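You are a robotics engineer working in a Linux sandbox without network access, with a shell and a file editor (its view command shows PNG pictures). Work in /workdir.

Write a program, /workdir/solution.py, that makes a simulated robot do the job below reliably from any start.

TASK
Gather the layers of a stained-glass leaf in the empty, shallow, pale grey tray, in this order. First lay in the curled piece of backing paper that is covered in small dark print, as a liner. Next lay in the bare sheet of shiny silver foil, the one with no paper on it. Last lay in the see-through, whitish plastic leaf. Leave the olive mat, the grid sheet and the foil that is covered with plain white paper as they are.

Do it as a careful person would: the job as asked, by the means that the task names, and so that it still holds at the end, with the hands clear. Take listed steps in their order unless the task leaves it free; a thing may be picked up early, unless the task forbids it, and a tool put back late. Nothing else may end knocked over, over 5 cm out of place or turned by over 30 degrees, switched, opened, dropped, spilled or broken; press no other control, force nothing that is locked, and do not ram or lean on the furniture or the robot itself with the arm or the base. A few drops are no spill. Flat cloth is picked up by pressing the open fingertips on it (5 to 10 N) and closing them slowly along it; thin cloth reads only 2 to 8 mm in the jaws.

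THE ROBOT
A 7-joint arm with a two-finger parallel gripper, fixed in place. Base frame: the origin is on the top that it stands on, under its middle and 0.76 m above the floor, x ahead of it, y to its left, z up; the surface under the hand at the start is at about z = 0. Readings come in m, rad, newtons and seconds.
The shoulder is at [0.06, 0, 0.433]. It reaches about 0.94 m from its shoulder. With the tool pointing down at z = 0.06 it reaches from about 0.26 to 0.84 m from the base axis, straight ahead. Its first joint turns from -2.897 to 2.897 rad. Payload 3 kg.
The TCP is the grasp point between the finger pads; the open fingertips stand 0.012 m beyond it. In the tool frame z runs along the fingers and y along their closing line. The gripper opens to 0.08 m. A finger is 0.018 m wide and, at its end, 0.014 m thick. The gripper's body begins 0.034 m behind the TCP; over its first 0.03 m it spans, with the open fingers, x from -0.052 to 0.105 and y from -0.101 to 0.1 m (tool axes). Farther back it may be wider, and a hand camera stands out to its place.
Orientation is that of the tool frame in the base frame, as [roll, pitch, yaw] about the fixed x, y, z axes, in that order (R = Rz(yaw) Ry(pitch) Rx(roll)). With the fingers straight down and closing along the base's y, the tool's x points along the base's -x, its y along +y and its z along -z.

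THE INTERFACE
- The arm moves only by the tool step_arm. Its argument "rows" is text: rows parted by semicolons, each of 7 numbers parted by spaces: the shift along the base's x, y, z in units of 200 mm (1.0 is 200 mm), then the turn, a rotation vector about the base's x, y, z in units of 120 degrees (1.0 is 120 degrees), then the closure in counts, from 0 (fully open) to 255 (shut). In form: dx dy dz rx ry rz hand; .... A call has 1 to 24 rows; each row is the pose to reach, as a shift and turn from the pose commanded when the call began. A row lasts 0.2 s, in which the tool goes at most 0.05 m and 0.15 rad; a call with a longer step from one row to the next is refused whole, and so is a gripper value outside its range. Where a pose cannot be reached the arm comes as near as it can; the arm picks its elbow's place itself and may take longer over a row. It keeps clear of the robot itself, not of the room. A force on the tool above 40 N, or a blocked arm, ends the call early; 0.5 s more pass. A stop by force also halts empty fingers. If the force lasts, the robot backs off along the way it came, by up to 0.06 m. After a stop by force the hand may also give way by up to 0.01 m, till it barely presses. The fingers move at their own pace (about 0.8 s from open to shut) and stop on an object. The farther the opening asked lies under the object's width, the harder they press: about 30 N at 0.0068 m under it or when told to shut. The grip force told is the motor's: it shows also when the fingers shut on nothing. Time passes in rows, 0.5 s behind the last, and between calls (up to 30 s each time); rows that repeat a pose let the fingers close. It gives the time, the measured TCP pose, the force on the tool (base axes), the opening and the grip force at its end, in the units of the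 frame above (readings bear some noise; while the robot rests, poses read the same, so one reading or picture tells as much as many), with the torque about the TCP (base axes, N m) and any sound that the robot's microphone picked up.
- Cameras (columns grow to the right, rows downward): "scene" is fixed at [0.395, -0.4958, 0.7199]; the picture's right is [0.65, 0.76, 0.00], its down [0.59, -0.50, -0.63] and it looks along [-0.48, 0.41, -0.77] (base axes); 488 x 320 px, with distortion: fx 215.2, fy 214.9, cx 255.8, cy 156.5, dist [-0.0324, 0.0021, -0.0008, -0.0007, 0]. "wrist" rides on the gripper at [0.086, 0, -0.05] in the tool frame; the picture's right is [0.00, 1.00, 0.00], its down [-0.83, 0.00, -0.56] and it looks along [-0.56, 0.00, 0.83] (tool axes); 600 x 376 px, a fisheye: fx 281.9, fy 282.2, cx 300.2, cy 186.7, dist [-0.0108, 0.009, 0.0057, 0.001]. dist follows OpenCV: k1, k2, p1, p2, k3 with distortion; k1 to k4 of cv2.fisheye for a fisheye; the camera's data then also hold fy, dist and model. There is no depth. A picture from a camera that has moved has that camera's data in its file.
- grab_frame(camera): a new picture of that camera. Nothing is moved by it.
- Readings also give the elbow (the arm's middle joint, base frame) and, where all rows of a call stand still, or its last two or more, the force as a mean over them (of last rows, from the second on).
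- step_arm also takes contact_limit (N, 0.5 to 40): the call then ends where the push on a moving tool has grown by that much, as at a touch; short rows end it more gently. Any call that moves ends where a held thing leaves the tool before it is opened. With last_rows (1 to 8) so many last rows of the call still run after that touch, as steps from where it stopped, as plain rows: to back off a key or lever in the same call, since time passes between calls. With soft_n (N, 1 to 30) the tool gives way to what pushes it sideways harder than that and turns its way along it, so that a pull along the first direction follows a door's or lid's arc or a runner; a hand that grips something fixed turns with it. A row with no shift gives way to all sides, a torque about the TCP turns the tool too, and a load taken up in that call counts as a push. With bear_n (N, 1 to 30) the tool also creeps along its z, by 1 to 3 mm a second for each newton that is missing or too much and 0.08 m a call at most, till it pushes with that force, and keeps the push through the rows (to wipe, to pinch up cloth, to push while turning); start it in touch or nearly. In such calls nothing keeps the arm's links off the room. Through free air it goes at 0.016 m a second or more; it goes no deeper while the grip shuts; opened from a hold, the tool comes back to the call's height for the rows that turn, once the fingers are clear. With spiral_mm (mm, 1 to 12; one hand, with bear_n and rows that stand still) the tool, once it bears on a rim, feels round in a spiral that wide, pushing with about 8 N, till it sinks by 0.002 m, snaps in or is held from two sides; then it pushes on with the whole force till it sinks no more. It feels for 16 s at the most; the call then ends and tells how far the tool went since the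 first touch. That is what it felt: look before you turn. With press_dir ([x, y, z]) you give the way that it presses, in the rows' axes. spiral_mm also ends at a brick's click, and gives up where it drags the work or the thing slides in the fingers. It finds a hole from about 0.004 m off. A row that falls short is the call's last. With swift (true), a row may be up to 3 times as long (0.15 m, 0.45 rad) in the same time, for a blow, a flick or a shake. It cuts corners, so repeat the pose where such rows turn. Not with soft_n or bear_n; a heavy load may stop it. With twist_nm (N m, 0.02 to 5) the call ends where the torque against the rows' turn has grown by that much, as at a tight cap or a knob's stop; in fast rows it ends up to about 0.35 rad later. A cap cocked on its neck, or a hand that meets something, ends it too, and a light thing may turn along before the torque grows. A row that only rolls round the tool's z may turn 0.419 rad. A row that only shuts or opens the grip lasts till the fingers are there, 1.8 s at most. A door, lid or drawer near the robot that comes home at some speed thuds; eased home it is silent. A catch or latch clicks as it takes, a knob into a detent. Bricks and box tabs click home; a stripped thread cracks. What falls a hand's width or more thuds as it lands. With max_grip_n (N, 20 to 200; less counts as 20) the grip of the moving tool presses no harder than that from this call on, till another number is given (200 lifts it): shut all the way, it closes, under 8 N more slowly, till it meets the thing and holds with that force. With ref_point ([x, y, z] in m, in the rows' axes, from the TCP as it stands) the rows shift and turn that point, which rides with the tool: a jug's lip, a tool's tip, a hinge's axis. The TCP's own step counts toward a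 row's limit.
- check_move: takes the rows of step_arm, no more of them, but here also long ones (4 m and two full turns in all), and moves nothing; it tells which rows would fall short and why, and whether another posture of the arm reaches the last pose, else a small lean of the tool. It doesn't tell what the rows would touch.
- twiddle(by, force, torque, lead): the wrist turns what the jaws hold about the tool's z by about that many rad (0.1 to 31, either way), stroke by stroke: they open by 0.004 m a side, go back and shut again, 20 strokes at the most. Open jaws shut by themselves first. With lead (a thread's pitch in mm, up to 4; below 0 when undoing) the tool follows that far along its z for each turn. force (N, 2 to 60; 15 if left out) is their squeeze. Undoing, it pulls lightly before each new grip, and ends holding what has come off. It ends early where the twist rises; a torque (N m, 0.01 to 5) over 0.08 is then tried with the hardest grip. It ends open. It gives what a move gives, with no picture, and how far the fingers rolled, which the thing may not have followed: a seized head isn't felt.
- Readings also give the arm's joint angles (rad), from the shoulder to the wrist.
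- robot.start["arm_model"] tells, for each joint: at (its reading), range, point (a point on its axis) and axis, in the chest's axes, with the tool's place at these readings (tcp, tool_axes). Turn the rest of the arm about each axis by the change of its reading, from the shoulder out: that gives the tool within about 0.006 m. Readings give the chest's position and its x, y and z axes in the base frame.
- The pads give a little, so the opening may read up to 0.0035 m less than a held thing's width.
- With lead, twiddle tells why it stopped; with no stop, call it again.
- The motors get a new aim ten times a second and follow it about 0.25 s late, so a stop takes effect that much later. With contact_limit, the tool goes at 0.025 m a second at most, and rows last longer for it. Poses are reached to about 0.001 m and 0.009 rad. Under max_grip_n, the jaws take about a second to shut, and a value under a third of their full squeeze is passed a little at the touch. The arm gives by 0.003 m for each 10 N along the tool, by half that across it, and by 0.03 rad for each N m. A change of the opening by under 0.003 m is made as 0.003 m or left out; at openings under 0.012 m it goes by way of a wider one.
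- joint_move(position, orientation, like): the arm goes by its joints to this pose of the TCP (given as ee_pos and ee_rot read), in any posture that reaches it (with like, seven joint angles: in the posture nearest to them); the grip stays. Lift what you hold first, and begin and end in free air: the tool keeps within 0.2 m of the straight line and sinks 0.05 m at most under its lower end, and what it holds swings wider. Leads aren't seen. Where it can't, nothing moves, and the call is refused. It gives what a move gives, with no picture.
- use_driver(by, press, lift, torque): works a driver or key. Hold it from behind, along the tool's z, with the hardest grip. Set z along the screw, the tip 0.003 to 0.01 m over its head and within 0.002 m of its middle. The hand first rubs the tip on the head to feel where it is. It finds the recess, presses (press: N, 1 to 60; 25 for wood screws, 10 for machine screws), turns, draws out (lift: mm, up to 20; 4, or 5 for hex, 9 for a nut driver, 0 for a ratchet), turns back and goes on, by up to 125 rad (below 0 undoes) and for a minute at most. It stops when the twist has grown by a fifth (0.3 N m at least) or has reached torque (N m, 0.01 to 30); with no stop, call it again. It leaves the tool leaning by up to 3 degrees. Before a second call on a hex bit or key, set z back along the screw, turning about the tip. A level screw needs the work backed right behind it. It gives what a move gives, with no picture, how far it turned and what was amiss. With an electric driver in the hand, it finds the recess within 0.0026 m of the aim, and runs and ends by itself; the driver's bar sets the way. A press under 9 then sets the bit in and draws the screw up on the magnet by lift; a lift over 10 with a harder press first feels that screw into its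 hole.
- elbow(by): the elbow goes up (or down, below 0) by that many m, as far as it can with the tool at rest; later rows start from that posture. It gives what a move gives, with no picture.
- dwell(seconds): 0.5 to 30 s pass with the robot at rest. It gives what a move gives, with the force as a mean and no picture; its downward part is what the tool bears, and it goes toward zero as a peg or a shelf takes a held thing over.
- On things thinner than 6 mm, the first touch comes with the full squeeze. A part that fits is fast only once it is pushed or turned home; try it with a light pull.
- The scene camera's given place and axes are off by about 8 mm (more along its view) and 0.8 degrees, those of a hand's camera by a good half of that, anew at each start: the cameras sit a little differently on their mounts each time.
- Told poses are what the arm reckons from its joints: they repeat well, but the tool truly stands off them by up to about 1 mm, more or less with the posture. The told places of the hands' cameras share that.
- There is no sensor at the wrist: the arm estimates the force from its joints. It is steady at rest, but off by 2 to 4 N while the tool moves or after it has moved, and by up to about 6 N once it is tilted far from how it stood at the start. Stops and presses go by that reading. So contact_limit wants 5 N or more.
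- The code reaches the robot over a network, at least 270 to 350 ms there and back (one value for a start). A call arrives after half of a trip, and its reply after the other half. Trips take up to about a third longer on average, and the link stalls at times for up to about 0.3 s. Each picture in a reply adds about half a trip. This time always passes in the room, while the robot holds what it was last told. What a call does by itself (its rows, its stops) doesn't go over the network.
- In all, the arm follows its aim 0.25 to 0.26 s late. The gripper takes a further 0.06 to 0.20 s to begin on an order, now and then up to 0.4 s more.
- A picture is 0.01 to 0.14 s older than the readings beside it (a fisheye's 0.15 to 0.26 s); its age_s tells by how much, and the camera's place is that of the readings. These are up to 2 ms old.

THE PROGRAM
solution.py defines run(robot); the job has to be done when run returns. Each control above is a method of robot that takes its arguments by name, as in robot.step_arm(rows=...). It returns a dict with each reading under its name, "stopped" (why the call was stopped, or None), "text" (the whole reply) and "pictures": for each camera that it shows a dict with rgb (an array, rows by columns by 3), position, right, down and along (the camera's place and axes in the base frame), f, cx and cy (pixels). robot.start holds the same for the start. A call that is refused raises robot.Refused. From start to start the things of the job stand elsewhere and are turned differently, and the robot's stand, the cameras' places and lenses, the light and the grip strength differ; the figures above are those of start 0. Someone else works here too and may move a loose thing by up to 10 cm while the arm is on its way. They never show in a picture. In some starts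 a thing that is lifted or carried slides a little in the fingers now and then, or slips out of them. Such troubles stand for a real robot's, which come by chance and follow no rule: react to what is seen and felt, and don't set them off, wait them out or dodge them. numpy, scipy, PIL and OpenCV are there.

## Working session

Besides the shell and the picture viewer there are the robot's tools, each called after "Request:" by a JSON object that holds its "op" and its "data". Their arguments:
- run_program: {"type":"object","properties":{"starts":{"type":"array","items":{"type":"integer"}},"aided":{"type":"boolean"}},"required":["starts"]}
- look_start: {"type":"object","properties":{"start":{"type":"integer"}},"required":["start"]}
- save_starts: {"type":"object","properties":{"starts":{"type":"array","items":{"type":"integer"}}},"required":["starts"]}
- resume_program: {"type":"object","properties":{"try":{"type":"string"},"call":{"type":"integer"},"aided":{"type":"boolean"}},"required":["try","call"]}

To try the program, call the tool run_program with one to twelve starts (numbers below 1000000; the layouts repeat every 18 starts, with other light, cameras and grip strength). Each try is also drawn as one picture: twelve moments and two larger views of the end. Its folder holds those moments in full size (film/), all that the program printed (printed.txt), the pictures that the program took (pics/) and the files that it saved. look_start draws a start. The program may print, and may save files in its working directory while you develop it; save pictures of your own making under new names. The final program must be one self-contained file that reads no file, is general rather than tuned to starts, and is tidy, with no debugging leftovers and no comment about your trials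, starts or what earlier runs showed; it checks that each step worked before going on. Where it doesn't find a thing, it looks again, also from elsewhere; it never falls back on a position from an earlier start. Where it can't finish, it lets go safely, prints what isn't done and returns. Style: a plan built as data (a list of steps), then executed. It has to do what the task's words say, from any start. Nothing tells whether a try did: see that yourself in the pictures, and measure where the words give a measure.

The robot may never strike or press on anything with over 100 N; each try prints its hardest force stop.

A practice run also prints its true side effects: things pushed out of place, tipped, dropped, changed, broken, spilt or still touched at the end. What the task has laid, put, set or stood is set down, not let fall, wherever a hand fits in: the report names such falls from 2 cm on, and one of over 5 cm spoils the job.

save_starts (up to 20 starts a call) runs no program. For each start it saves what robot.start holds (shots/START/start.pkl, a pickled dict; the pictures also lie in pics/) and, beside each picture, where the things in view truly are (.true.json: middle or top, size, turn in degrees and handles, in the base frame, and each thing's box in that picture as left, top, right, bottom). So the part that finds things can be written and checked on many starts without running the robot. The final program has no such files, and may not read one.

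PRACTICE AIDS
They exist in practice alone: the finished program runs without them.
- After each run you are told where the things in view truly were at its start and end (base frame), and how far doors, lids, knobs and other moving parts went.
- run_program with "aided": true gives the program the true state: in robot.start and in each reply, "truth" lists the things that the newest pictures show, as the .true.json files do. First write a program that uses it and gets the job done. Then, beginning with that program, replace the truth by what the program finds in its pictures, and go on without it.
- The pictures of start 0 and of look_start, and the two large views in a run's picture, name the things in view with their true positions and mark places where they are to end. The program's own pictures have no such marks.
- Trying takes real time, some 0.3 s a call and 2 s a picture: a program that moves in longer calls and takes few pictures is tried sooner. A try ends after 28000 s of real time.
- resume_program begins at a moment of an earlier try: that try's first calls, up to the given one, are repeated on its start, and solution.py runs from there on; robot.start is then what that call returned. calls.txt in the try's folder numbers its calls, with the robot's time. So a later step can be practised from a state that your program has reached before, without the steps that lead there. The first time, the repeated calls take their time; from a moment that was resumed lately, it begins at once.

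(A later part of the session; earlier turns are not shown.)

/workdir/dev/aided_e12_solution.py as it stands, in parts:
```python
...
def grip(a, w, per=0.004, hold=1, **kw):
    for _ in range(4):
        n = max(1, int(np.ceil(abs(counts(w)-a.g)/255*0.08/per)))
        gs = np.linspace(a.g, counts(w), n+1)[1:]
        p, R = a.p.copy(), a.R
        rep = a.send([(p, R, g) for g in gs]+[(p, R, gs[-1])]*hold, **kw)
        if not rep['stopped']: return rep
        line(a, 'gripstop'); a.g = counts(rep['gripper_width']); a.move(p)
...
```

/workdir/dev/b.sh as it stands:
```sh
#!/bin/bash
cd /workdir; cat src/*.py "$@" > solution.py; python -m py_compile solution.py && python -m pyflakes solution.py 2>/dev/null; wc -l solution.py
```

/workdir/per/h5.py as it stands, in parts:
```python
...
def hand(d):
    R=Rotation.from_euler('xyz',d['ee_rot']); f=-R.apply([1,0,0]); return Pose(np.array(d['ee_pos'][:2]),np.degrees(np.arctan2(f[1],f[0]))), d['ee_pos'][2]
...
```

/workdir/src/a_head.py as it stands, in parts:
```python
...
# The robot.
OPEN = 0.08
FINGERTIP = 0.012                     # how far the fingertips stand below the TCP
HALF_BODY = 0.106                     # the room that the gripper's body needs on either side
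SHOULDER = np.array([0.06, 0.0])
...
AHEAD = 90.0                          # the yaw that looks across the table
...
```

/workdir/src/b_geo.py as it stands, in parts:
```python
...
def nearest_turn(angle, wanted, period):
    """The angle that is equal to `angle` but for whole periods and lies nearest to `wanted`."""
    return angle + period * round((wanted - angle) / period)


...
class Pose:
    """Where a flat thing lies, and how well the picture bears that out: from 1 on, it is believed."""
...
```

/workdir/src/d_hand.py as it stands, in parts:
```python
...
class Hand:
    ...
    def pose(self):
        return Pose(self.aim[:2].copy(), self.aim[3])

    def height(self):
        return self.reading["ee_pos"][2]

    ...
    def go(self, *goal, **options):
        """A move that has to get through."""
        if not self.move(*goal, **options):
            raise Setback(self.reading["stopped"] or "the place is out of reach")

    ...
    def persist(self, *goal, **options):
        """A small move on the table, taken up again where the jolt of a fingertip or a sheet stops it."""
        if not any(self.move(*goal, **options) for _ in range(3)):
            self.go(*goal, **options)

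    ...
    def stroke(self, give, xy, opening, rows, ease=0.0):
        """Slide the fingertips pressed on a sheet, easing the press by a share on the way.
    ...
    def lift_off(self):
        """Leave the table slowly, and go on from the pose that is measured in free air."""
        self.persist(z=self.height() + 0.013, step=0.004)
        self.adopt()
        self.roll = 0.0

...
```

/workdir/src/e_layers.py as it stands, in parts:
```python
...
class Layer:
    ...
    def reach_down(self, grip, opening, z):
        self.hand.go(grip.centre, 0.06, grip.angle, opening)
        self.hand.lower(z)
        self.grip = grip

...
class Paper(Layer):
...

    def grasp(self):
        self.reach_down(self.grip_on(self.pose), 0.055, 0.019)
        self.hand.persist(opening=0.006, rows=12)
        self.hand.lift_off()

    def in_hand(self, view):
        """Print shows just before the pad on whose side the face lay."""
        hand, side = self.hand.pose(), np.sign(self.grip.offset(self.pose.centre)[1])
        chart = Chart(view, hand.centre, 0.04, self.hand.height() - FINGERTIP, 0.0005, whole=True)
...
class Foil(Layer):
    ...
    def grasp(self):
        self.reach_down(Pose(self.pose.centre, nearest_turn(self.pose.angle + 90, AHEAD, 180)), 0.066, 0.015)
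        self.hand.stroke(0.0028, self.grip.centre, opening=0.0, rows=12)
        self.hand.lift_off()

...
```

Request:
{"op": "run_program", "data": {"starts": [215,491,478], "aided": true}}

```text
start 215: the program ran to its end; ended at 200 s after 107 calls; force stops 0; side effects: none; picture: runs/062_start215/film.png
truly, at the start (base frame, m): printed backing paper middle [0.298, 0.115, 0.004], its own corners [[0.289, 0.068, 0.01], [0.357, 0.069, 0.001], [0.356, 0.163, 0.0], [0.287, 0.162, 0.01]], 77% lying open; marker tray middle [0.243, 0.524, 0.011], turned -89.0 degrees; flat foil piece middle [0.58, 0.05, 0.0], its own corners [[0.514, -0.005, 0.0], [0.653, 0.005, 0.0], [0.646, 0.105, 0.0], [0.507, 0.095, 0.0]], 100% lying open; uncolored acetate leaf middle [0.135, 0.352, 0.0], its own corners [[0.101, 0.343, 0.0], [0.145, 0.317, 0.0], [0.164, 0.36, 0.0], [0.127, 0.386, 0.0]], 100% lying open; glue stick middle [-0.12, 0.56, 0.049], turned 0.0 degrees; glue bottle middle [-0.05, 0.55, 0.088], turned 0.0 degrees; tape dispenser middle [-0.27, 0.545, 0.036], turned 0.0 degrees; embossing folder cover middle [-0.3, 0.372, 0.049], turned to -0.0 degrees (shut 0.0, open 99.0); press bed middle [-0.3, 0.375, 0.04], slid to 0.0 (shut 0.0, open 0.23); pen pot middle [0.05, 0.535, 0.049], turned 0.0 degrees; pencil middle [-0.07, 0.35, 0.004], turned 80.0 degrees; eraser middle [-0.12, 0.235, 0.006], turned 15.0 degrees; embossing press middle [-0.415, 0.375, 0.059], turned 0.0 degrees; press crank middle [-0.415, 0.249, 0.103], turned to 0.0 degrees (shut 0.0, open 360.0)
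truly, at the end (base frame, m): printed backing paper middle [0.298, 0.115, 0.004], its own corners [[0.289, 0.068, 0.01], [0.357, 0.069, 0.001], [0.356, 0.163, 0.0], [0.287, 0.162, 0.01]], 77% lying open; marker tray middle [0.243, 0.524, 0.011], turned -89.0 degrees; flat foil piece middle [0.584, 0.095, 0.009], its own corners [[0.536, 0.054, 0.016], [0.621, 0.047, 0.022], [0.647, 0.126, 0.019], [0.542, 0.138, 0.021]], 73% lying open; brush tip cap middle [0.478, 0.166, 0.007], turned -176.0 degrees; card with a powdered leaf middle [0.585, 0.225, 0.0], its own corners [[0.635, 0.149, 0.0], [0.64, 0.297, 0.0], [0.535, 0.301, 0.0], [0.53, 0.153, 0.0]], 100% lying open; ink pad middle [0.73, 0.075, 0.008], turned 0.0 degrees; marker middle [0.475, 0.211, 0.007], turned -176.0 degrees; brush tip cap middle [0.457, 0.215, 0.007], turned 9.0 degrees; brush tip cap middle [0.41, 0.213, 0.008], turned 176.0 degrees; brush tip cap middle [0.377, 0.179, 0.008], turned -23.0 degrees; marker middle [0.449, 0.26, 0.007], turned 9.0 degrees; fine tip cap middle [0.47, 0.288, 0.007], turned -176.0 degrees; felt ink dauber middle [0.83, 0.11, 0.032], turned 0.0 degrees; marker middle [0.384, 0.224, 0.008], turned 5.0 degrees; marker middle [0.413, 0.258, 0.008], turned 176.0 degrees; wood block stamp middle [0.835, 0.04, 0.014], turned 6.0 degrees
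truly, parts that move: embossing folder cover turns from 0 (shut) to 99 (open) degrees: -0 at the start, -0 to -0 on the way, -0 at the end; press bed slides from 0 (shut) to 230 (open) mm: 0 at the start, 0 to 0 on the way, 0 at the end; press crank turns from 0 (shut) to 360 (open) degrees: 0 at the start, 0 to 0 on the way, 0 at the end

start 491: the program ran to its end; ended at 174 s after 90 calls; force stops 0; side effects: none; picture: runs/062_start491/film.png
truly, at the start (base frame, m): printed backing paper middle [0.298, 0.165, 0.004], its own corners [[0.289, 0.118, 0.01], [0.357, 0.119, 0.001], [0.356, 0.213, 0.0], [0.287, 0.212, 0.01]], 77% lying open; marker tray middle [0.219, 0.528, 0.011], turned 170.0 degrees; flat foil piece middle [0.58, 0.1, 0.0], its own corners [[0.514, 0.045, 0.0], [0.653, 0.055, 0.0], [0.646, 0.155, 0.0], [0.507, 0.145, 0.0]], 100% lying open; uncolored acetate leaf middle [0.135, 0.402, 0.0], its own corners [[0.101, 0.393, 0.0], [0.145, 0.367, 0.0], [0.164, 0.41, 0.0], [0.127, 0.436, 0.0]], 100% lying open; pencil middle [-0.07, 0.4, 0.004], turned 80.0 degrees; eraser middle [-0.12, 0.285, 0.006], turned 15.0 degrees; glue bottle middle [-0.05, 0.6, 0.088], turned 0.0 degrees; pen pot middle [0.05, 0.585, 0.049], turned 0.0 degrees; glue stick middle [-0.12, 0.61, 0.049], turned 0.0 degrees; embossing folder cover middle [-0.3, 0.422, 0.049], turned to -0.0 degrees (shut 0.0, open 99.0); press bed middle [-0.3, 0.425, 0.04], slid to 0.0 (shut 0.0, open 0.23); cream card middle [-0.105, 0.14, 0.0], its own corners [[-0.05, 0.068, 0.0], [-0.055, 0.216, 0.0], [-0.16, 0.212, 0.0], [-0.155, 0.064, 0.0]], 100% lying open; white backing paper middle [0.191, 0.195, 0.003], its own corners [[0.13, 0.134, 0.001], [0.221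, 0.18, 0.018], [0.257, 0.255, 0.007], [0.11, 0.222, 0.001]], 95% lying open; crinkled foil piece middle [0.186, 0.184, 0.002], its own corners [[0.131, 0.123, 0.0], [0.243, 0.15, 0.004], [0.239, 0.244, 0.004], [0.115, 0.216, 0.001]], 100% lying open; bone folder middle [0.263, 0.39, 0.003], turned 8.0 degrees; grid paper sheet middle [0.198, 0.2, 0.0], its own corners [[-0.018, 0.06, 0.0], [0.414, 0.06, 0.0], [0.414, 0.34, 0.0], [-0.018, 0.34, 0.0]], 100% lying open
truly, at the end (base frame, m): printed backing paper middle [0.298, 0.165, 0.004], its own corners [[0.289, 0.118, 0.01], [0.357, 0.119, 0.001], [0.356, 0.213, 0.0], [0.287, 0.212, 0.01]], 77% lying open; marker tray middle [0.219, 0.528, 0.011], turned 170.0 degrees; flat foil piece middle [0.528, 0.095, 0.012], its own corners [[0.489, 0.048, 0.042], [0.578, 0.046, 0.025], [0.59, 0.14, 0.006], [0.48, 0.147, 0.039]], 85% lying open; uncolored acetate leaf middle [0.135, 0.402, 0.0], its own corners [[0.101, 0.393, 0.0], [0.145, 0.367, 0.0], [0.164, 0.41, 0.0], [0.127, 0.436, 0.0]], 100% lying open; ink pad middle [0.73, 0.125, 0.008], turned 0.0 degrees; brush tip cap middle [0.478, 0.216, 0.007], turned -176.0 degrees; card with a powdered leaf middle [0.585, 0.275, 0.0], its own corners [[0.635, 0.199, 0.0], [0.64, 0.347, 0.0], [0.535, 0.351, 0.0], [0.53, 0.203, 0.0]], 100% lying open; marker middle [0.475, 0.261, 0.007], turned -176.0 degrees; brush tip cap middle [0.457, 0.265, 0.007], turned 9.0 degrees; brush tip cap middle [0.41, 0.263, 0.008], turned 176.0 degrees; brush tip cap middle [0.377, 0.229, 0.008], turned -23.0 degrees; felt ink dauber middle [0.83, 0.16, 0.032], turned 0.0 degrees; marker middle [0.449, 0.31, 0.007], turned 9.0 degrees; fine tip cap middle [0.47, 0.338, 0.007], turned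 -176.0 degrees; marker middle [0.384, 0.274, 0.008], turned 5.0 degrees; marker middle [0.413, 0.308, 0.008], turned 176.0 degrees
truly, parts that move: embossing folder cover turns from 0 (shut) to 99 (open) degrees: -0 at the start, -0 to -0 on the way, -0 at the end; press bed slides from 0 (shut) to 230 (open) mm: 0 at the start, 0 to 0 on the way, 0 at the end

start 478: the program ran to its end; ended at 192 s after 95 calls; force stops 0; side effects: none; picture: runs/062_start478/film.png
truly, at the start (base frame, m): printed backing paper middle [0.298, 0.165, 0.004], its own corners [[0.289, 0.118, 0.01], [0.357, 0.119, 0.001], [0.356, 0.213, 0.0], [0.287, 0.212, 0.01]], 77% lying open; marker tray middle [0.243, 0.528, 0.011], turned -88.0 degrees; flat foil piece middle [0.58, 0.1, 0.0], its own corners [[0.514, 0.045, 0.0], [0.653, 0.055, 0.0], [0.646, 0.155, 0.0], [0.507, 0.145, 0.0]], 100% lying open; uncolored acetate leaf middle [0.135, 0.402, 0.0], its own corners [[0.101, 0.393, 0.0], [0.145, 0.367, 0.0], [0.164, 0.41, 0.0], [0.127, 0.436, 0.0]], 100% lying open; eraser middle [-0.12, 0.285, 0.006], turned 15.0 degrees; pencil middle [-0.07, 0.4, 0.004], turned 80.0 degrees; embossing folder cover middle [-0.3, 0.422, 0.049], turned to -0.0 degrees (shut 0.0, open 99.0); cream card middle [-0.105, 0.14, 0.0], its own corners [[-0.05, 0.068, 0.0], [-0.055, 0.216, 0.0], [-0.16, 0.212, 0.0], [-0.155, 0.064, 0.0]], 100% lying open; press bed middle [-0.3, 0.425, 0.04], slid to 0.0 (shut 0.0, open 0.23); glue bottle middle [-0.05, 0.6, 0.088], turned 0.0 degrees; brown kraft card middle [-0.235, 0.135, 0.0], its own corners [[-0.186, 0.058, 0.0], [-0.179, 0.206, 0.0], [-0.284, 0.212, 0.0], [-0.291, 0.064, 0.0]], 100% lying open; glue stick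 middle [-0.12, 0.61, 0.049], turned 0.0 degrees; pen pot middle [0.05, 0.585, 0.049], turned 0.0 degrees; press roller middle [-0.415, 0.425, 0.071], turned to 0.0 degrees (shut 0.0, open 360.0); crinkled foil piece middle [0.186, 0.184, 0.002], its own corners [[0.131, 0.123, 0.0], [0.243, 0.15, 0.004], [0.239, 0.244, 0.004], [0.115, 0.216, 0.001]], 100% lying open; white backing paper middle [0.191, 0.195, 0.003], its own corners [[0.13, 0.134, 0.001], [0.221, 0.18, 0.018], [0.257, 0.255, 0.007], [0.11, 0.222, 0.001]], 95% lying open
truly, at the end (base frame, m): printed backing paper middle [0.298, 0.165, 0.004], its own corners [[0.289, 0.118, 0.01], [0.357, 0.119, 0.001], [0.356, 0.213, 0.0], [0.287, 0.212, 0.01]], 77% lying open; marker tray middle [0.243, 0.528, 0.011], turned -88.0 degrees; flat foil piece middle [0.586, 0.126, 0.008], its own corners [[0.565, 0.065, 0.001], [0.648, 0.1, 0.021], [0.631, 0.188, 0.008], [0.519, 0.133, 0.028]], 77% lying open; uncolored acetate leaf middle [0.135, 0.402, 0.0], its own corners [[0.101, 0.393, 0.0], [0.145, 0.367, 0.0], [0.164, 0.41, 0.0], [0.127, 0.436, 0.0]], 100% lying open; brush tip cap middle [0.478, 0.216, 0.007], turned -176.0 degrees; card with a powdered leaf middle [0.585, 0.275, 0.0], its own corners [[0.635, 0.199, 0.0], [0.64, 0.347, 0.0], [0.535, 0.351, 0.0], [0.53, 0.203, 0.0]], 100% lying open; ink pad middle [0.73, 0.125, 0.008], turned 0.0 degrees; marker middle [0.475, 0.261, 0.007], turned -176.0 degrees; brush tip cap middle [0.457, 0.265, 0.007], turned 9.0 degrees; brush tip cap middle [0.41, 0.263, 0.008], turned 176.0 degrees; brush tip cap middle [0.377, 0.229, 0.008], turned -23.0 degrees; marker middle [0.449, 0.31, 0.007], turned 9.0 degrees; fine tip cap middle [0.47, 0.338, 0.007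], turned -176.0 degrees; marker middle [0.384, 0.274, 0.008], turned 5.0 degrees; marker middle [0.413, 0.308, 0.008], turned 176.0 degrees; fine tip cap middle [0.397, 0.35, 0.008], turned 28.0 degrees
truly, parts that move: embossing folder cover turns from 0 (shut) to 99 (open) degrees: -0 at the start, -0 to -0 on the way, -0 at the end; press bed slides from 0 (shut) to 230 (open) mm: 0 at the start, 0 to 0 on the way, 0 at the end; press roller turns from 0 (shut) to 360 (open) degrees: 0 at the start, 0 to 0 on the way, 0 at the end; stapler arm turns from 0 (shut) to 9 (open) degrees: -0 at the start, -0 to -0 on the way, -0 at the end
```

```bash
cd /workdir && for d in runs/062_*; do echo "## $d"; grep -vE "^    up|^==|pleat" $d/trials.txt; done
```

```text
## runs/062_start215
    shut w1.8 g21 F-1 top24 o0.76 [[-47,-51,0],[47,-49,0],[45,50,3],[-48,49,0]]
    back w1.8 g21 F-0 top108 o0.59 [[-37,-50,55],[34,-50,53],[32,50,53],[-37,49,53]]
    END D 0 w49.4 g0 F-2 top8 o1.0 [[-68,-50,1],[69,-50,1],[68,50,1],[-69,49,2]]
    shut w3.4 g0 F-2 top24 o0.78 [[-45,-49,0],[47,-49,0],[46,51,0],[-47,50,1]]
    back w3.4 g0 F-1 top35 o0.96 [[-48,-11,2],[41,-48,0],[98,34,2],[-27,85,2]]
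    END C 1 w49.4 g0 F-1 top17 o1.0 [[-80,6,9],[40,-47,0],[82,42,2],[-41,97,12]]
    shut w1.8 g21 F-2 top26 o0.76 [[-41,-51,10],[46,-49,0],[43,50,4],[-46,48,0]]
    back w1.8 g20 F-1 top110 o0.61 [[-35,-51,62],[26,-47,50],[37,50,61],[-38,48,57]]
    END D 2 w50.2 g0 F-1 top9 o1.0 [[-64,-51,7],[66,-48,0],[64,50,9],[-68,48,1]]
    shut w3.4 g0 F-2 top25 o0.76 [[-40,-50,9],[47,-49,0],[44,49,7],[-45,47,2]]
    back w3.4 g0 F-1 top23 o0.83 [[-42,-30,8],[57,-25,0],[50,73,6],[-53,67,2]]
    END C 3 w50.2 g0 F-3 top34 o0.97 [[-51,-25,27],[53,-17,34],[64,67,24],[-60,62,2]]
    shut w1.8 g21 F-2 top25 o0.53 [[-16,-56,0],[37,-37,25],[37,48,19],[-36,28,18]]
    back w1.8 g21 F-1 top104 o0.57 [[-14,-59,80],[44,-34,90],[40,48,81],[-40,28,91]]
    END D 4 w49.8 g0 F-1 top25 o0.73 [[-38,-52,16],[46,-37,22],[50,46,19],[-54,31,21]]
## runs/062_start478
    shut w1.7 g20 F-2 top25 o0.78 [[-45,-51,0],[48,-49,0],[45,51,0],[-49,49,0]]
    back w1.7 g20 F-0 top110 o0.62 [[-36,-52,59],[36,-49,55],[35,51,58],[-36,49,54]]
    END D 0 w49.9 g0 F-2 top10 o1.0 [[-65,-53,2],[71,-48,1],[68,51,0],[-69,46,1]]
    shut w3.4 g0 F-1 top24 o0.8 [[-45,-51,0],[48,-49,1],[46,50,0],[-47,47,1]]
    back w3.4 g0 F-0 top23 o0.88 [[-51,-23,5],[54,-13,1],[44,86,2],[-61,76,1]]
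    END C 1 w49.9 g0 F-2 top18 o1.0 [[-57,-25,7],[75,-10,18],[67,85,18],[-65,75,10]]
    shut w1.7 g20 F-2 top25 o0.76 [[-45,-49,0],[43,-48,9],[42,49,7],[-46,49,0]]
    back w1.7 g20 F-1 top110 o0.62 [[-31,-49,53],[41,-48,73],[38,50,71],[-42,48,66]]
    END D 2 w49.4 g0 F-2 top24 o1.0 [[-68,-49,14],[60,-49,24],[60,47,22],[-65,50,12]]
    shut w3.6 g0 F0 top21 o0.64 [[-19,-58,3],[44,-46,13],[41,48,9],[-47,28,12]]
    back w3.6 g0 F-1 top104 o0.64 [[-17,-60,85],[44,-47,75],[41,47,89],[-49,26,82]]
    END C 3 w50.4 g0 F-2 top28 o0.77 [[-27,-61,1],[61,-42,21],[62,47,8],[-59,15,28]]
## runs/062_start491
    shut w1.7 g22 F3 top24 o0.74 [[-48,-50,1],[44,-50,0],[44,49,1],[-48,49,0]]
    back w1.7 g22 F2 top108 o0.71 [[-39,-50,58],[38,-50,61],[38,49,62],[-42,49,61]]
    END D 0 w49.3 g0 F1 top9 o1.0 [[-68,-50,1],[68,-50,3],[67,49,2],[-68,49,2]]
    shut w3.6 g0 F1 top24 o0.76 [[-50,-50,0],[43,-51,0],[43,48,0],[-49,49,1]]
    back w3.6 g0 F1 top22 o0.86 [[-50,-52,0],[54,-45,0],[47,55,0],[-56,47,1]]
    END C 1 w50.0 g0 F1 top9 o1.0 [[-67,-49,0],[66,-49,5],[68,51,1],[-69,50,7]]
    shut w1.7 g21 F2 top24 o0.73 [[-41,-49,0],[45,-48,0],[45,50,0],[-45,49,1]]
    back w1.7 g21 F2 top108 o0.63 [[-35,-50,63],[36,-48,59],[31,51,54],[-42,48,67]]
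    END D 2 w49.8 g0 F0 top15 o1.0 [[-57,-49,0],[64,-48,5],[64,51,0],[-60,50,5]]
    shut w3.6 g0 F1 top24 o0.77 [[-44,-51,0],[44,-46,0],[40,52,0],[-50,47,0]]
    back w3.6 g0 F1 top23 o0.82 [[-88,-45,1],[5,-58,13],[23,37,0],[-75,53,1]]
    END C 3 w50.4 g0 F2 top42 o0.85 [[-97,-45,42],[-9,-55,25],[11,38,6],[-98,54,39]]
```

```bash
cd /workdir && cp -r src src_bak5 && python3 - <<'EOF'
import re
p='src/e_layers.py'; s=open(p).read()
old='''    def grasp(self):
        self.reach_down(Pose(self.pose.centre, nearest_turn(self.pose.angle + 90, AHEAD, 180)), 0.066, 0.015)
        self.hand.stroke(0.0028, self.grip.centre, opening=0.0, rows=12)
        self.hand.lift_off()
'''
new='''    def grasp(self):
        """The fingertips leave the table before they shut, and shut gently, so that the pleat stays square."""
        self.reach_down(Pose(self.pose.centre, nearest_turn(self.pose.angle + 90, AHEAD, 180)), 0.066, 0.015)
        self.hand.stroke(0.0028, self.grip.centre, opening=0.018, rows=8)
        self.hand.persist(z=self.hand.height() + 0.0028, step=0.002)
        self.hand.persist(opening=0.0, rows=4, max_grip_n=GENTLE_GRIP)
        self.hand.lift_off()
'''
assert old in s; s=s.replace(old,new)
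old='self.hand.go(grip.centre, 0.06, grip.angle, opening)'
assert old in s; s=s.replace(old,'self.hand.go(grip.centre, 0.06, grip.angle, opening, max_grip_n=FULL_GRIP)')
open(p,'w').write(s)
p='src/a_head.py'; s=open(p).read()
s=s.replace("OPEN = 0.08\n","OPEN = 0.08\nGENTLE_GRIP, FULL_GRIP = 20, 200      # in newtons\n")
open(p,'w').write(s)
EOF
dev/b.sh dev/spy.py
```

```text
1090 solution.py
```

Request:
{"op": "run_program", "data": {"starts": [215,465,478,202,114], "aided": true}}

```text
start 215: the program ran to its end; ended at 221 s after 122 calls; force stops 0; side effects: none; picture: runs/063_start215/film.png
truly, at the start (base frame, m): printed backing paper middle [0.298, 0.115, 0.004], its own corners [[0.289, 0.068, 0.01], [0.357, 0.069, 0.001], [0.356, 0.163, 0.0], [0.287, 0.162, 0.01]], 77% lying open; marker tray middle [0.243, 0.524, 0.011], turned -89.0 degrees; flat foil piece middle [0.58, 0.05, 0.0], its own corners [[0.514, -0.005, 0.0], [0.653, 0.005, 0.0], [0.646, 0.105, 0.0], [0.507, 0.095, 0.0]], 100% lying open; uncolored acetate leaf middle [0.135, 0.352, 0.0], its own corners [[0.101, 0.343, 0.0], [0.145, 0.317, 0.0], [0.164, 0.36, 0.0], [0.127, 0.386, 0.0]], 100% lying open; glue stick middle [-0.12, 0.56, 0.049], turned 0.0 degrees; glue bottle middle [-0.05, 0.55, 0.088], turned 0.0 degrees; tape dispenser middle [-0.27, 0.545, 0.036], turned 0.0 degrees; embossing folder cover middle [-0.3, 0.372, 0.049], turned to -0.0 degrees (shut 0.0, open 99.0); press bed middle [-0.3, 0.375, 0.04], slid to 0.0 (shut 0.0, open 0.23); pen pot middle [0.05, 0.535, 0.049], turned 0.0 degrees; pencil middle [-0.07, 0.35, 0.004], turned 80.0 degrees; eraser middle [-0.12, 0.235, 0.006], turned 15.0 degrees; embossing press middle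 [-0.415, 0.375, 0.059], turned 0.0 degrees; press crank middle [-0.415, 0.249, 0.103], turned to 0.0 degrees (shut 0.0, open 360.0)
truly, at the end (base frame, m): printed backing paper middle [0.231, 0.508, 0.007], its own corners [[0.279, 0.481, 0.004], [0.273, 0.571, 0.004], [0.18, 0.565, 0.004], [0.189, 0.496, 0.004]], 77% lying open; marker tray middle [0.243, 0.524, 0.011], turned -89.0 degrees; flat foil piece middle [0.232, 0.546, 0.007], its own corners [[0.165, 0.496, 0.01], [0.3, 0.496, 0.01], [0.301, 0.596, 0.007], [0.164, 0.596, 0.01]], 100% lying open; uncolored acetate leaf middle [0.241, 0.55, 0.011], its own corners [[0.208, 0.548, 0.005], [0.244, 0.514, 0.014], [0.267, 0.551, 0.005], [0.241, 0.584, 0.012]], 100% lying open; lid middle [0.39, 0.54, 0.066], turned 0.0 degrees; bead jar middle [0.39, 0.54, 0.034], turned 0.0 degrees; alcohol spray bottle trigger middle [0.469, 0.54, 0.18], turned to -0.0 degrees (shut 0.0, open 20.0); pen pot middle [0.05, 0.535, 0.049], turned 0.0 degrees; bone folder middle [0.263, 0.34, 0.003], turned 8.0 degrees; alcohol spray bottle middle [0.5, 0.54, 0.112], turned 0.0 degrees; fine tip cap middle [0.419, 0.335, 0.007], turned 176.0 degrees; fine tip cap middle [0.397, 0.3, 0.008], turned 81.0 degrees; fine tip cap middle [0.437, 0.336, 0.007], turned 9.0 degrees; glue bottle middle [-0.05, 0.55, 0.088], turned 0.0 degrees; marker middle [0.413, 0.258, 0.008], turned 176.0 degrees; marker middle [0.384, 0.224, 0.008], turned 82.0 degrees
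truly, parts that move: embossing folder cover turns from 0 (shut) to 99 (open) degrees: -0 at the start, -0 to -0 on the way, -0 at the end; press bed slides from 0 (shut) to 230 (open) mm: 0 at the start, 0 to 0 on the way, 0 at the end; press crank turns from 0 (shut) to 360 (open) degrees: 0 at the start, 0 to 0 on the way, 0 at the end; alcohol spray bottle trigger turns from 0 (shut) to 20 (open) degrees: -0 at the start, -0 to -0 on the way, -0 at the end
The paper, the foil and the leaf lie in the tray.

start 465: the program ran to its end; ended at 212 s after 117 calls; force stops 0; side effects: none; picture: runs/063_start465/film.png
truly, at the start (base frame, m): printed backing paper middle [0.298, 0.165, 0.004], its own corners [[0.289, 0.118, 0.01], [0.357, 0.119, 0.001], [0.356, 0.213, 0.0], [0.287, 0.212, 0.01]], 77% lying open; marker tray middle [0.214, 0.562, 0.011], turned -85.0 degrees; flat foil piece middle [0.58, 0.1, 0.0], its own corners [[0.514, 0.045, 0.0], [0.653, 0.055, 0.0], [0.646, 0.155, 0.0], [0.507, 0.145, 0.0]], 100% lying open; uncolored acetate leaf middle [0.135, 0.402, 0.0], its own corners [[0.101, 0.393, 0.0], [0.145, 0.367, 0.0], [0.164, 0.41, 0.0], [0.127, 0.436, 0.0]], 100% lying open; embossing folder cover middle [-0.3, 0.422, 0.049], turned to -0.0 degrees (shut 0.0, open 99.0); pencil middle [-0.07, 0.4, 0.004], turned 80.0 degrees; press bed middle [-0.3, 0.425, 0.04], slid to 0.0 (shut 0.0, open 0.23); eraser middle [-0.12, 0.285, 0.006], turned 15.0 degrees; glue bottle middle [-0.05, 0.6, 0.088], turned 0.0 degrees; glue stick middle [-0.12, 0.61, 0.049], turned 0.0 degrees; press crank middle [-0.415, 0.299, 0.103], turned to 0.0 degrees (shut 0.0, open 360.0); press roller middle [-0.415, 0.425, 0.071],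 turned to 0.0 degrees (shut 0.0, open 360.0); tape dispenser middle [-0.27, 0.595, 0.036], turned 0.0 degrees; pen pot middle [0.05, 0.585, 0.049], turned 0.0 degrees; cream card middle [-0.105, 0.14, 0.0], its own corners [[-0.05, 0.068, 0.0], [-0.055, 0.216, 0.0], [-0.16, 0.212, 0.0], [-0.155, 0.064, 0.0]], 100% lying open; embossing press middle [-0.415, 0.425, 0.059], turned 0.0 degrees
truly, at the end (base frame, m): printed backing paper middle [0.207, 0.546, 0.007], its own corners [[0.258, 0.525, 0.005], [0.242, 0.614, 0.004], [0.15, 0.597, 0.004], [0.165, 0.53, 0.004]], 78% lying open; marker tray middle [0.214, 0.562, 0.011], turned -85.0 degrees; flat foil piece middle [0.214, 0.576, 0.012], its own corners [[0.182, 0.52, 0.017], [0.266, 0.531, 0.023], [0.272, 0.626, 0.011], [0.157, 0.601, 0.041]], 81% lying open; uncolored acetate leaf middle [0.22, 0.586, 0.016], its own corners [[0.19, 0.582, 0.005], [0.225, 0.551, 0.02], [0.239, 0.589, 0.005], [0.219, 0.62, 0.018]], 94% lying open; lid middle [0.39, 0.59, 0.066], turned 0.0 degrees; pen pot middle [0.05, 0.585, 0.049], turned 0.0 degrees; bead jar middle [0.39, 0.59, 0.034], turned 0.0 degrees; bone folder middle [0.263, 0.39, 0.003], turned 8.0 degrees; alcohol spray bottle trigger middle [0.469, 0.59, 0.18], turned to -0.0 degrees (shut 0.0, open 20.0); glue bottle middle [-0.05, 0.6, 0.088], turned 0.0 degrees; fine tip cap middle [0.419, 0.385, 0.007], turned 176.0 degrees; alcohol spray bottle middle [0.5, 0.59, 0.112], turned 0.0 degrees; fine tip cap middle [0.397, 0.35, 0.008], turned -26.0 degrees; fine tip cap middle [0.437, 0.386, 0.007], turned 9.0 degrees; marker middle [0.413, 0.308, 0.008], turned 176.0 degrees; marker middle [0.384, 0.274, 0.008], turned -68.0 degrees
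truly, parts that move: embossing folder cover turns from 0 (shut) to 99 (open) degrees: -0 at the start, -0 to -0 on the way, -0 at the end; press bed slides from 0 (shut) to 230 (open) mm: 0 at the start, 0 to 0 on the way, 0 at the end; press crank turns from 0 (shut) to 360 (open) degrees: 0 at the start, 0 to 0 on the way, 0 at the end; press roller turns from 0 (shut) to 360 (open) degrees: 0 at the start, 0 to 0 on the way, 0 at the end; alcohol spray bottle trigger turns from 0 (shut) to 20 (open) degrees: -0 at the start, -0 to -0 on the way, -0 at the end
The paper, the foil and the leaf lie in the tray.

start 478: the program ran to its end; ended at 291 s after 160 calls; force stops 2, the hardest at 40 N; side effects: none; picture: runs/063_start478/film.png
truly, at the start (base frame, m): printed backing paper middle [0.298, 0.165, 0.004], its own corners [[0.289, 0.118, 0.01], [0.357, 0.119, 0.001], [0.356, 0.213, 0.0], [0.287, 0.212, 0.01]], 77% lying open; marker tray middle [0.243, 0.528, 0.011], turned -88.0 degrees; flat foil piece middle [0.58, 0.1, 0.0], its own corners [[0.514, 0.045, 0.0], [0.653, 0.055, 0.0], [0.646, 0.155, 0.0], [0.507, 0.145, 0.0]], 100% lying open; uncolored acetate leaf middle [0.135, 0.402, 0.0], its own corners [[0.101, 0.393, 0.0], [0.145, 0.367, 0.0], [0.164, 0.41, 0.0], [0.127, 0.436, 0.0]], 100% lying open; eraser middle [-0.12, 0.285, 0.006], turned 15.0 degrees; pencil middle [-0.07, 0.4, 0.004], turned 80.0 degrees; embossing folder cover middle [-0.3, 0.422, 0.049], turned to -0.0 degrees (shut 0.0, open 99.0); cream card middle [-0.105, 0.14, 0.0], its own corners [[-0.05, 0.068, 0.0], [-0.055, 0.216, 0.0], [-0.16, 0.212, 0.0], [-0.155, 0.064, 0.0]], 100% lying open; press bed middle [-0.3, 0.425, 0.04], slid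 to 0.0 (shut 0.0, open 0.23); glue bottle middle [-0.05, 0.6, 0.088], turned 0.0 degrees; brown kraft card middle [-0.235, 0.135, 0.0], its own corners [[-0.186, 0.058, 0.0], [-0.179, 0.206, 0.0], [-0.284, 0.212, 0.0], [-0.291, 0.064, 0.0]], 100% lying open; glue stick middle [-0.12, 0.61, 0.049], turned 0.0 degrees; pen pot middle [0.05, 0.585, 0.049], turned 0.0 degrees; press roller middle [-0.415, 0.425, 0.071], turned to 0.0 degrees (shut 0.0, open 360.0); crinkled foil piece middle [0.186, 0.184, 0.002], its own corners [[0.131, 0.123, 0.0], [0.243, 0.15, 0.004], [0.239, 0.244, 0.004], [0.115, 0.216, 0.001]], 100% lying open; white backing paper middle [0.191, 0.195, 0.003], its own corners [[0.13, 0.134, 0.001], [0.221, 0.18, 0.018], [0.257, 0.255, 0.007], [0.11, 0.222, 0.001]], 95% lying open
truly, at the end (base frame, m): printed backing paper middle [0.242, 0.518, 0.007], its own corners [[0.293, 0.496, 0.004], [0.279, 0.584, 0.004], [0.186, 0.569, 0.004], [0.201, 0.502, 0.004]], 78% lying open; marker tray middle [0.243, 0.528, 0.011], turned -88.0 degrees; flat foil piece middle [0.234, 0.556, 0.006], its own corners [[0.173, 0.498, 0.011], [0.308, 0.514, 0.007], [0.296, 0.613, 0.009], [0.16, 0.597, 0.008]], 100% lying open; uncolored acetate leaf middle [0.237, 0.551, 0.01], its own corners [[0.204, 0.543, 0.005], [0.247, 0.517, 0.011], [0.262, 0.56, 0.006], [0.229, 0.585, 0.01]], 100% lying open; lid middle [0.39, 0.59, 0.066], turned 0.0 degrees; bone folder middle [0.263, 0.39, 0.003], turned 8.0 degrees; bead jar middle [0.39, 0.59, 0.034], turned 0.0 degrees; alcohol spray bottle trigger middle [0.469, 0.59, 0.18], turned to -0.0 degrees (shut 0.0, open 20.0); pen pot middle [0.05, 0.585, 0.049], turned 0.0 degrees; fine tip cap middle [0.419, 0.385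, 0.007], turned 176.0 degrees; fine tip cap middle [0.396, 0.35, 0.008], turned 88.0 degrees; fine tip cap middle [0.437, 0.386, 0.007], turned 9.0 degrees; alcohol spray bottle middle [0.5, 0.59, 0.112], turned 0.0 degrees; marker middle [0.413, 0.308, 0.008], turned 176.0 degrees; marker middle [0.384, 0.274, 0.008], turned 111.0 degrees; glue bottle middle [-0.05, 0.6, 0.088], turned 0.0 degrees
truly, parts that move: embossing folder cover turns from 0 (shut) to 99 (open) degrees: -0 at the start, -0 to -0 on the way, -0 at the end; press bed slides from 0 (shut) to 230 (open) mm: 0 at the start, 0 to 0 on the way, 0 at the end; press roller turns from 0 (shut) to 360 (open) degrees: 0 at the start, 0 to 0 on the way, 0 at the end; stapler arm turns from 0 (shut) to 9 (open) degrees: -0 at the start, -0 to -0 on the way, -0 at the end; alcohol spray bottle trigger turns from 0 (shut) to 20 (open) degrees: -0 at the start, -0 to -0 on the way, -0 at the end
Could not pick up the leaf: it did not come along
The paper, the foil and the leaf lie in the tray.

start 202: the program ran to its end; ended at 248 s after 137 calls; force stops 0; side effects: none; picture: runs/063_start202/film.png
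truly, at the start (base frame, m): printed backing paper middle [0.248, 0.165, 0.004], its own corners [[0.239, 0.118, 0.01], [0.307, 0.119, 0.001], [0.306, 0.213, 0.0], [0.237, 0.212, 0.01]], 77% lying open; marker tray middle [0.195, 0.565, 0.011], turned 175.0 degrees; flat foil piece middle [0.53, 0.1, 0.0], its own corners [[0.464, 0.045, 0.0], [0.603, 0.055, 0.0], [0.596, 0.155, 0.0], [0.457, 0.145, 0.0]], 100% lying open; uncolored acetate leaf middle [0.085, 0.402, 0.0], its own corners [[0.051, 0.393, 0.0], [0.095, 0.367, 0.0], [0.114, 0.41, 0.0], [0.077, 0.436, 0.0]], 100% lying open; alcohol spray bottle trigger middle [0.419, 0.59, 0.18], turned to -0.0 degrees (shut 0.0, open 20.0); lid middle [0.34, 0.59, 0.066], turned 0.0 degrees; bone folder middle [0.213, 0.39, 0.003], turned 8.0 degrees; fine tip cap middle [0.347, 0.35, 0.008], turned 28.0 degrees; fine tip cap middle [0.369, 0.385, 0.007], turned 176.0 degrees; fine tip cap middle [0.387, 0.386, 0.007], turned 9.0 degrees; marker middle [0.363, 0.308, 0.008], turned 176.0 degrees; marker middle [0.334, 0.274, 0.008], turned 5.0 degrees; bead jar middle [0.34, 0.59, 0.034], turned 0.0 degrees; marker middle [0.399, 0.31, 0.007], turned 9.0 degrees; alcohol spray bottle middle [0.45, 0.59, 0.112], turned 0.0 degrees; fine tip cap middle [0.42, 0.338, 0.007], turned -176.0 degrees
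truly, at the end (base frame, m): printed backing paper middle [0.187, 0.55, 0.007], its own corners [[0.232, 0.52, 0.004], [0.236, 0.608, 0.004], [0.142, 0.612, 0.004], [0.143, 0.543, 0.004]], 78% lying open; marker tray middle [0.195, 0.565, 0.011], turned 175.0 degrees; flat foil piece middle [0.195, 0.588, 0.006], its own corners [[0.121, 0.547, 0.004], [0.256, 0.53, 0.006], [0.268, 0.629, 0.009], [0.133, 0.646, 0.007]], 100% lying open; uncolored acetate leaf middle [0.191, 0.583, 0.013], its own corners [[0.162, 0.568, 0.009], [0.205, 0.552, 0.02], [0.213, 0.594, 0.008], [0.179, 0.614, 0.009]], 100% lying open; lid middle [0.34, 0.59, 0.066], turned 0.0 degrees; bead jar middle [0.34, 0.59, 0.034], turned 0.0 degrees; alcohol spray bottle trigger middle [0.419, 0.59, 0.18], turned to -0.0 degrees (shut 0.0, open 20.0); bone folder middle [0.213, 0.39, 0.003], turned 8.0 degrees; pen pot middle [0.0, 0.585, 0.049], turned 0.0 degrees; alcohol spray bottle middle [0.45, 0.59, 0.112], turned 0.0 degrees; fine tip cap middle [0.369, 0.385, 0.007], turned 176.0 degrees; fine tip cap middle [0.346, 0.35, 0.008], turned 89.0 degrees; fine tip cap middle [0.387, 0.386, 0.007], turned 9.0 degrees; glue bottle middle [-0.1, 0.6, 0.088], turned 0.0 degrees; marker middle [0.363, 0.308, 0.008], turned 176.0 degrees; marker middle [0.335, 0.274, 0.008], turned 114.0 degrees
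truly, parts that move: alcohol spray bottle trigger turns from 0 (shut) to 20 (open) degrees: -0 at the start, -0 to -0 on the way, -0 at the end
The paper, the foil and the leaf lie in the tray.

start 114: the program ran to its end; ended at 236 s after 126 calls; force stops 0; side effects: none; picture: runs/063_start114/film.png
truly, at the start (base frame, m): printed backing paper middle [0.298, 0.165, 0.004], its own corners [[0.289, 0.118, 0.01], [0.357, 0.119, 0.001], [0.356, 0.213, 0.0], [0.287, 0.212, 0.01]], 77% lying open; marker tray middle [0.232, 0.519, 0.011], turned 9.0 degrees; flat foil piece middle [0.58, 0.1, 0.0], its own corners [[0.514, 0.045, 0.0], [0.653, 0.055, 0.0], [0.646, 0.155, 0.0], [0.507, 0.145, 0.0]], 100% lying open; uncolored acetate leaf middle [0.135, 0.402, 0.0], its own corners [[0.101, 0.393, 0.0], [0.145, 0.367, 0.0], [0.164, 0.41, 0.0], [0.127, 0.436, 0.0]], 100% lying open; pen pot middle [0.05, 0.585, 0.049], turned 0.0 degrees; glue bottle middle [-0.05, 0.6, 0.088], turned 0.0 degrees; pencil middle [-0.07, 0.4, 0.004], turned 80.0 degrees; glue stick middle [-0.12, 0.61, 0.049], turned 0.0 degrees; bone folder middle [0.263, 0.39, 0.003], turned 8.0 degrees; eraser middle [-0.12, 0.285, 0.006], turned 15.0 degrees; white backing paper middle [0.191, 0.195, 0.003], its own corners [[0.13, 0.134, 0.001], [0.221, 0.18, 0.018], [0.257, 0.255, 0.007], [0.11, 0.222, 0.001]], 95% lying open; grid paper sheet middle [0.198, 0.2, 0.0], its own corners [[-0.018, 0.06, 0.0], [0.414, 0.06, 0.0], [0.414, 0.34, 0.0], [-0.018, 0.34, 0.0]], 100% lying open; crinkled foil piece middle [0.186, 0.184, 0.002], its own corners [[0.131, 0.123, 0.0], [0.243, 0.15, 0.004], [0.239, 0.244, 0.004], [0.115, 0.216, 0.001]], 100% lying open;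 lid middle [0.39, 0.59, 0.066], turned 0.0 degrees; thank-you card middle [0.28, 0.578, 0.65], its own corners [[0.209, 0.522, 0.65], [0.357, 0.529, 0.65], [0.351, 0.634, 0.65], [0.203, 0.627, 0.65]], 100% lying open; alcohol spray bottle trigger middle [0.469, 0.59, 0.18], turned to -0.0 degrees (shut 0.0, open 20.0)
truly, at the end (base frame, m): printed backing paper middle [0.228, 0.508, 0.007], its own corners [[0.28, 0.487, 0.004], [0.262, 0.576, 0.004], [0.17, 0.558, 0.004], [0.188, 0.491, 0.004]], 77% lying open; marker tray middle [0.232, 0.521, 0.011], turned 9.0 degrees; flat foil piece middle [0.227, 0.545, 0.009], its own corners [[0.167, 0.488, 0.016], [0.301, 0.504, 0.004], [0.29, 0.603, 0.009], [0.154, 0.587, 0.017]], 100% lying open; uncolored acetate leaf middle [0.233, 0.544, 0.013], its own corners [[0.206, 0.526, 0.006], [0.251, 0.515, 0.02], [0.253, 0.557, 0.006], [0.217, 0.574, 0.011]], 100% lying open; lid middle [0.39, 0.59, 0.066], turned 0.0 degrees; bone folder middle [0.263, 0.39, 0.003], turned 8.0 degrees; bead jar middle [0.39, 0.59, 0.034], turned 0.0 degrees; pen pot middle [0.05, 0.585, 0.049], turned 0.0 degrees; alcohol spray bottle trigger middle [0.469, 0.59, 0.18], turned to -0.0 degrees (shut 0.0, open 20.0); fine tip cap middle [0.419, 0.385, 0.007], turned 176.0 degrees; fine tip cap middle [0.397, 0.35, 0.008], turned -45.0 degrees; fine tip cap middle [0.437, 0.386, 0.007], turned 9.0 degrees; alcohol spray bottle middle [0.5, 0.59, 0.112], turned 0.0 degrees; marker middle [0.413, 0.308, 0.008], turned 176.0 degrees; marker middle [0.384, 0.274, 0.008], turned -68.0 degrees; glue bottle middle [-0.05, 0.6, 0.088], turned 0.0 degrees
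truly, parts that move: alcohol spray bottle trigger turns from 0 (shut) to 20 (open) degrees: -0 at the start, -0 to -0 on the way, -0 at the end
The paper, the foil and the leaf lie in the tray.
```

```bash
cd /workdir && for d in runs/063_*; do echo "## $d"; grep -E "MOVED|SETBACK|STOP|find_foil_in|find_leaf_in" $d/log.txt | cut -c1-200; done
```

```text
## runs/063_start114
    find_foil_in_tray [228, 544] a189 r2.93 | flat  c[228,543,7] top14 o1.0 [[168,484,10],[301,503,4],[288,601,4],[153,582,5]]
  MOVED marker tray 2 call 90 draw_leaf
  #105 t205 p[137.7,394.2,13.8] y90 r+0.9 F[0.5,0.8,-0.5] w18.1 g1.3  STOP stopped in row 6: the held thing left the tool; the commanded pose is now the measured one aceta c[135,396,10] top22 o0.69 [[
    find_leaf_in_tray [227, 544] a0 r3.02 | aceta c[233,544,13] top20 o1.0 [[206,526,6],[251,515,20],[253,557,6],[217,574,11]]
## runs/063_start202
    find_foil_in_tray [196, 586] a175 r3.22 | flat  c[198,586,6] top13 o1.0 [[125,543,5],[261,530,6],[270,630,4],[134,642,6]]
  #116 t220 p[107.7,400.4,25.1] y90 r+0.9 F[-0.6,-0.1,1.9] w18.0 g1.8  STOP stopped in row 4: the held thing left the tool; the commanded pose is now the measured one aceta c[103,399,18] top33 o0.74 [
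    find_leaf_in_tray [196, 586] a0 r2.94 | aceta c[191,583,13] top24 o1.0 [[162,568,9],[205,552,20],[213,594,8],[179,614,9]]
## runs/063_start215
    find_foil_in_tray [241, 549] a181 r3.16 | flat  c[240,546,7] top17 o1.0 [[174,496,7],[306,495,6],[309,595,8],[173,596,8]]
  #101 t190 p[155.3,356.6,14.6] y105 r+1.2 F[0.1,0.5,2.4] w17.3 g3.0  STOP stopped in row 6: the held thing left the tool; the commanded pose is now the measured one aceta c[154,357,10] top23 o0.72 [[
    find_leaf_in_tray [232, 555] a0 r2.85 | aceta c[241,550,11] top17 o1.0 [[208,548,5],[244,514,14],[267,551,5],[241,584,12]]
## runs/063_start465
    find_foil_in_tray [211, 581] a185 r2.64 | flat  c[210,578,12] top27 o0.85 [[180,520,17],[268,535,14],[264,632,21],[143,604,26]]
  #96 t182 p[157.5,408.6,14.7] y105 r+1.1 F[0.9,-0.8,2.8] w16.3 g1.7  STOP stopped in row 6: the held thing left the tool; the commanded pose is now the measured one aceta c[156,409,11] top26 o0.69 [[
    find_leaf_in_tray [222, 570] a0 r2.64 | aceta c[220,586,16] top23 o0.94 [[190,582,5],[225,551,20],[239,589,5],[219,620,18]]
## runs/063_start478
    find_foil_in_tray [243, 554] a182 r3.24 | flat  c[241,550,7] top17 o1.0 [[177,498,10],[308,501,6],[308,601,7],[172,598,7]]
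  #114 t227 p[133.2,394.4,13.1] y90 r+0.8 F[-0.1,-0.4,-0.8] w54.0 g0.0  STOP stopped in row 1: the force on the tool passed its limit at 40 N (the readings are from after the stop); the c aceta c[126,
!! SETBACK Setback('it did not come along')
  #137 t256 p[130.4,394.6,13.1] y90 r+0.8 F[-0.6,-0.9,2.8] w54.0 g0.0  STOP stopped in row 2: the force on the tool passed its limit at 40 N (the readings are from after the stop); the c aceta c[114,3
  #139 t261 p[144.3,395.6,14.9] y90 r+0.9 F[-0.8,1.1,1.0] w17.3 g3.0  STOP stopped in row 6: the held thing left the tool; the commanded pose is now the measured one aceta c[136,395,6] top18 o0.86 [[1
    find_leaf_in_tray [235, 556] a0 r3.16 | aceta c[237,551,10] top16 o1.0 [[204,543,5],[247,517,11],[262,560,6],[229,585,10]]
```

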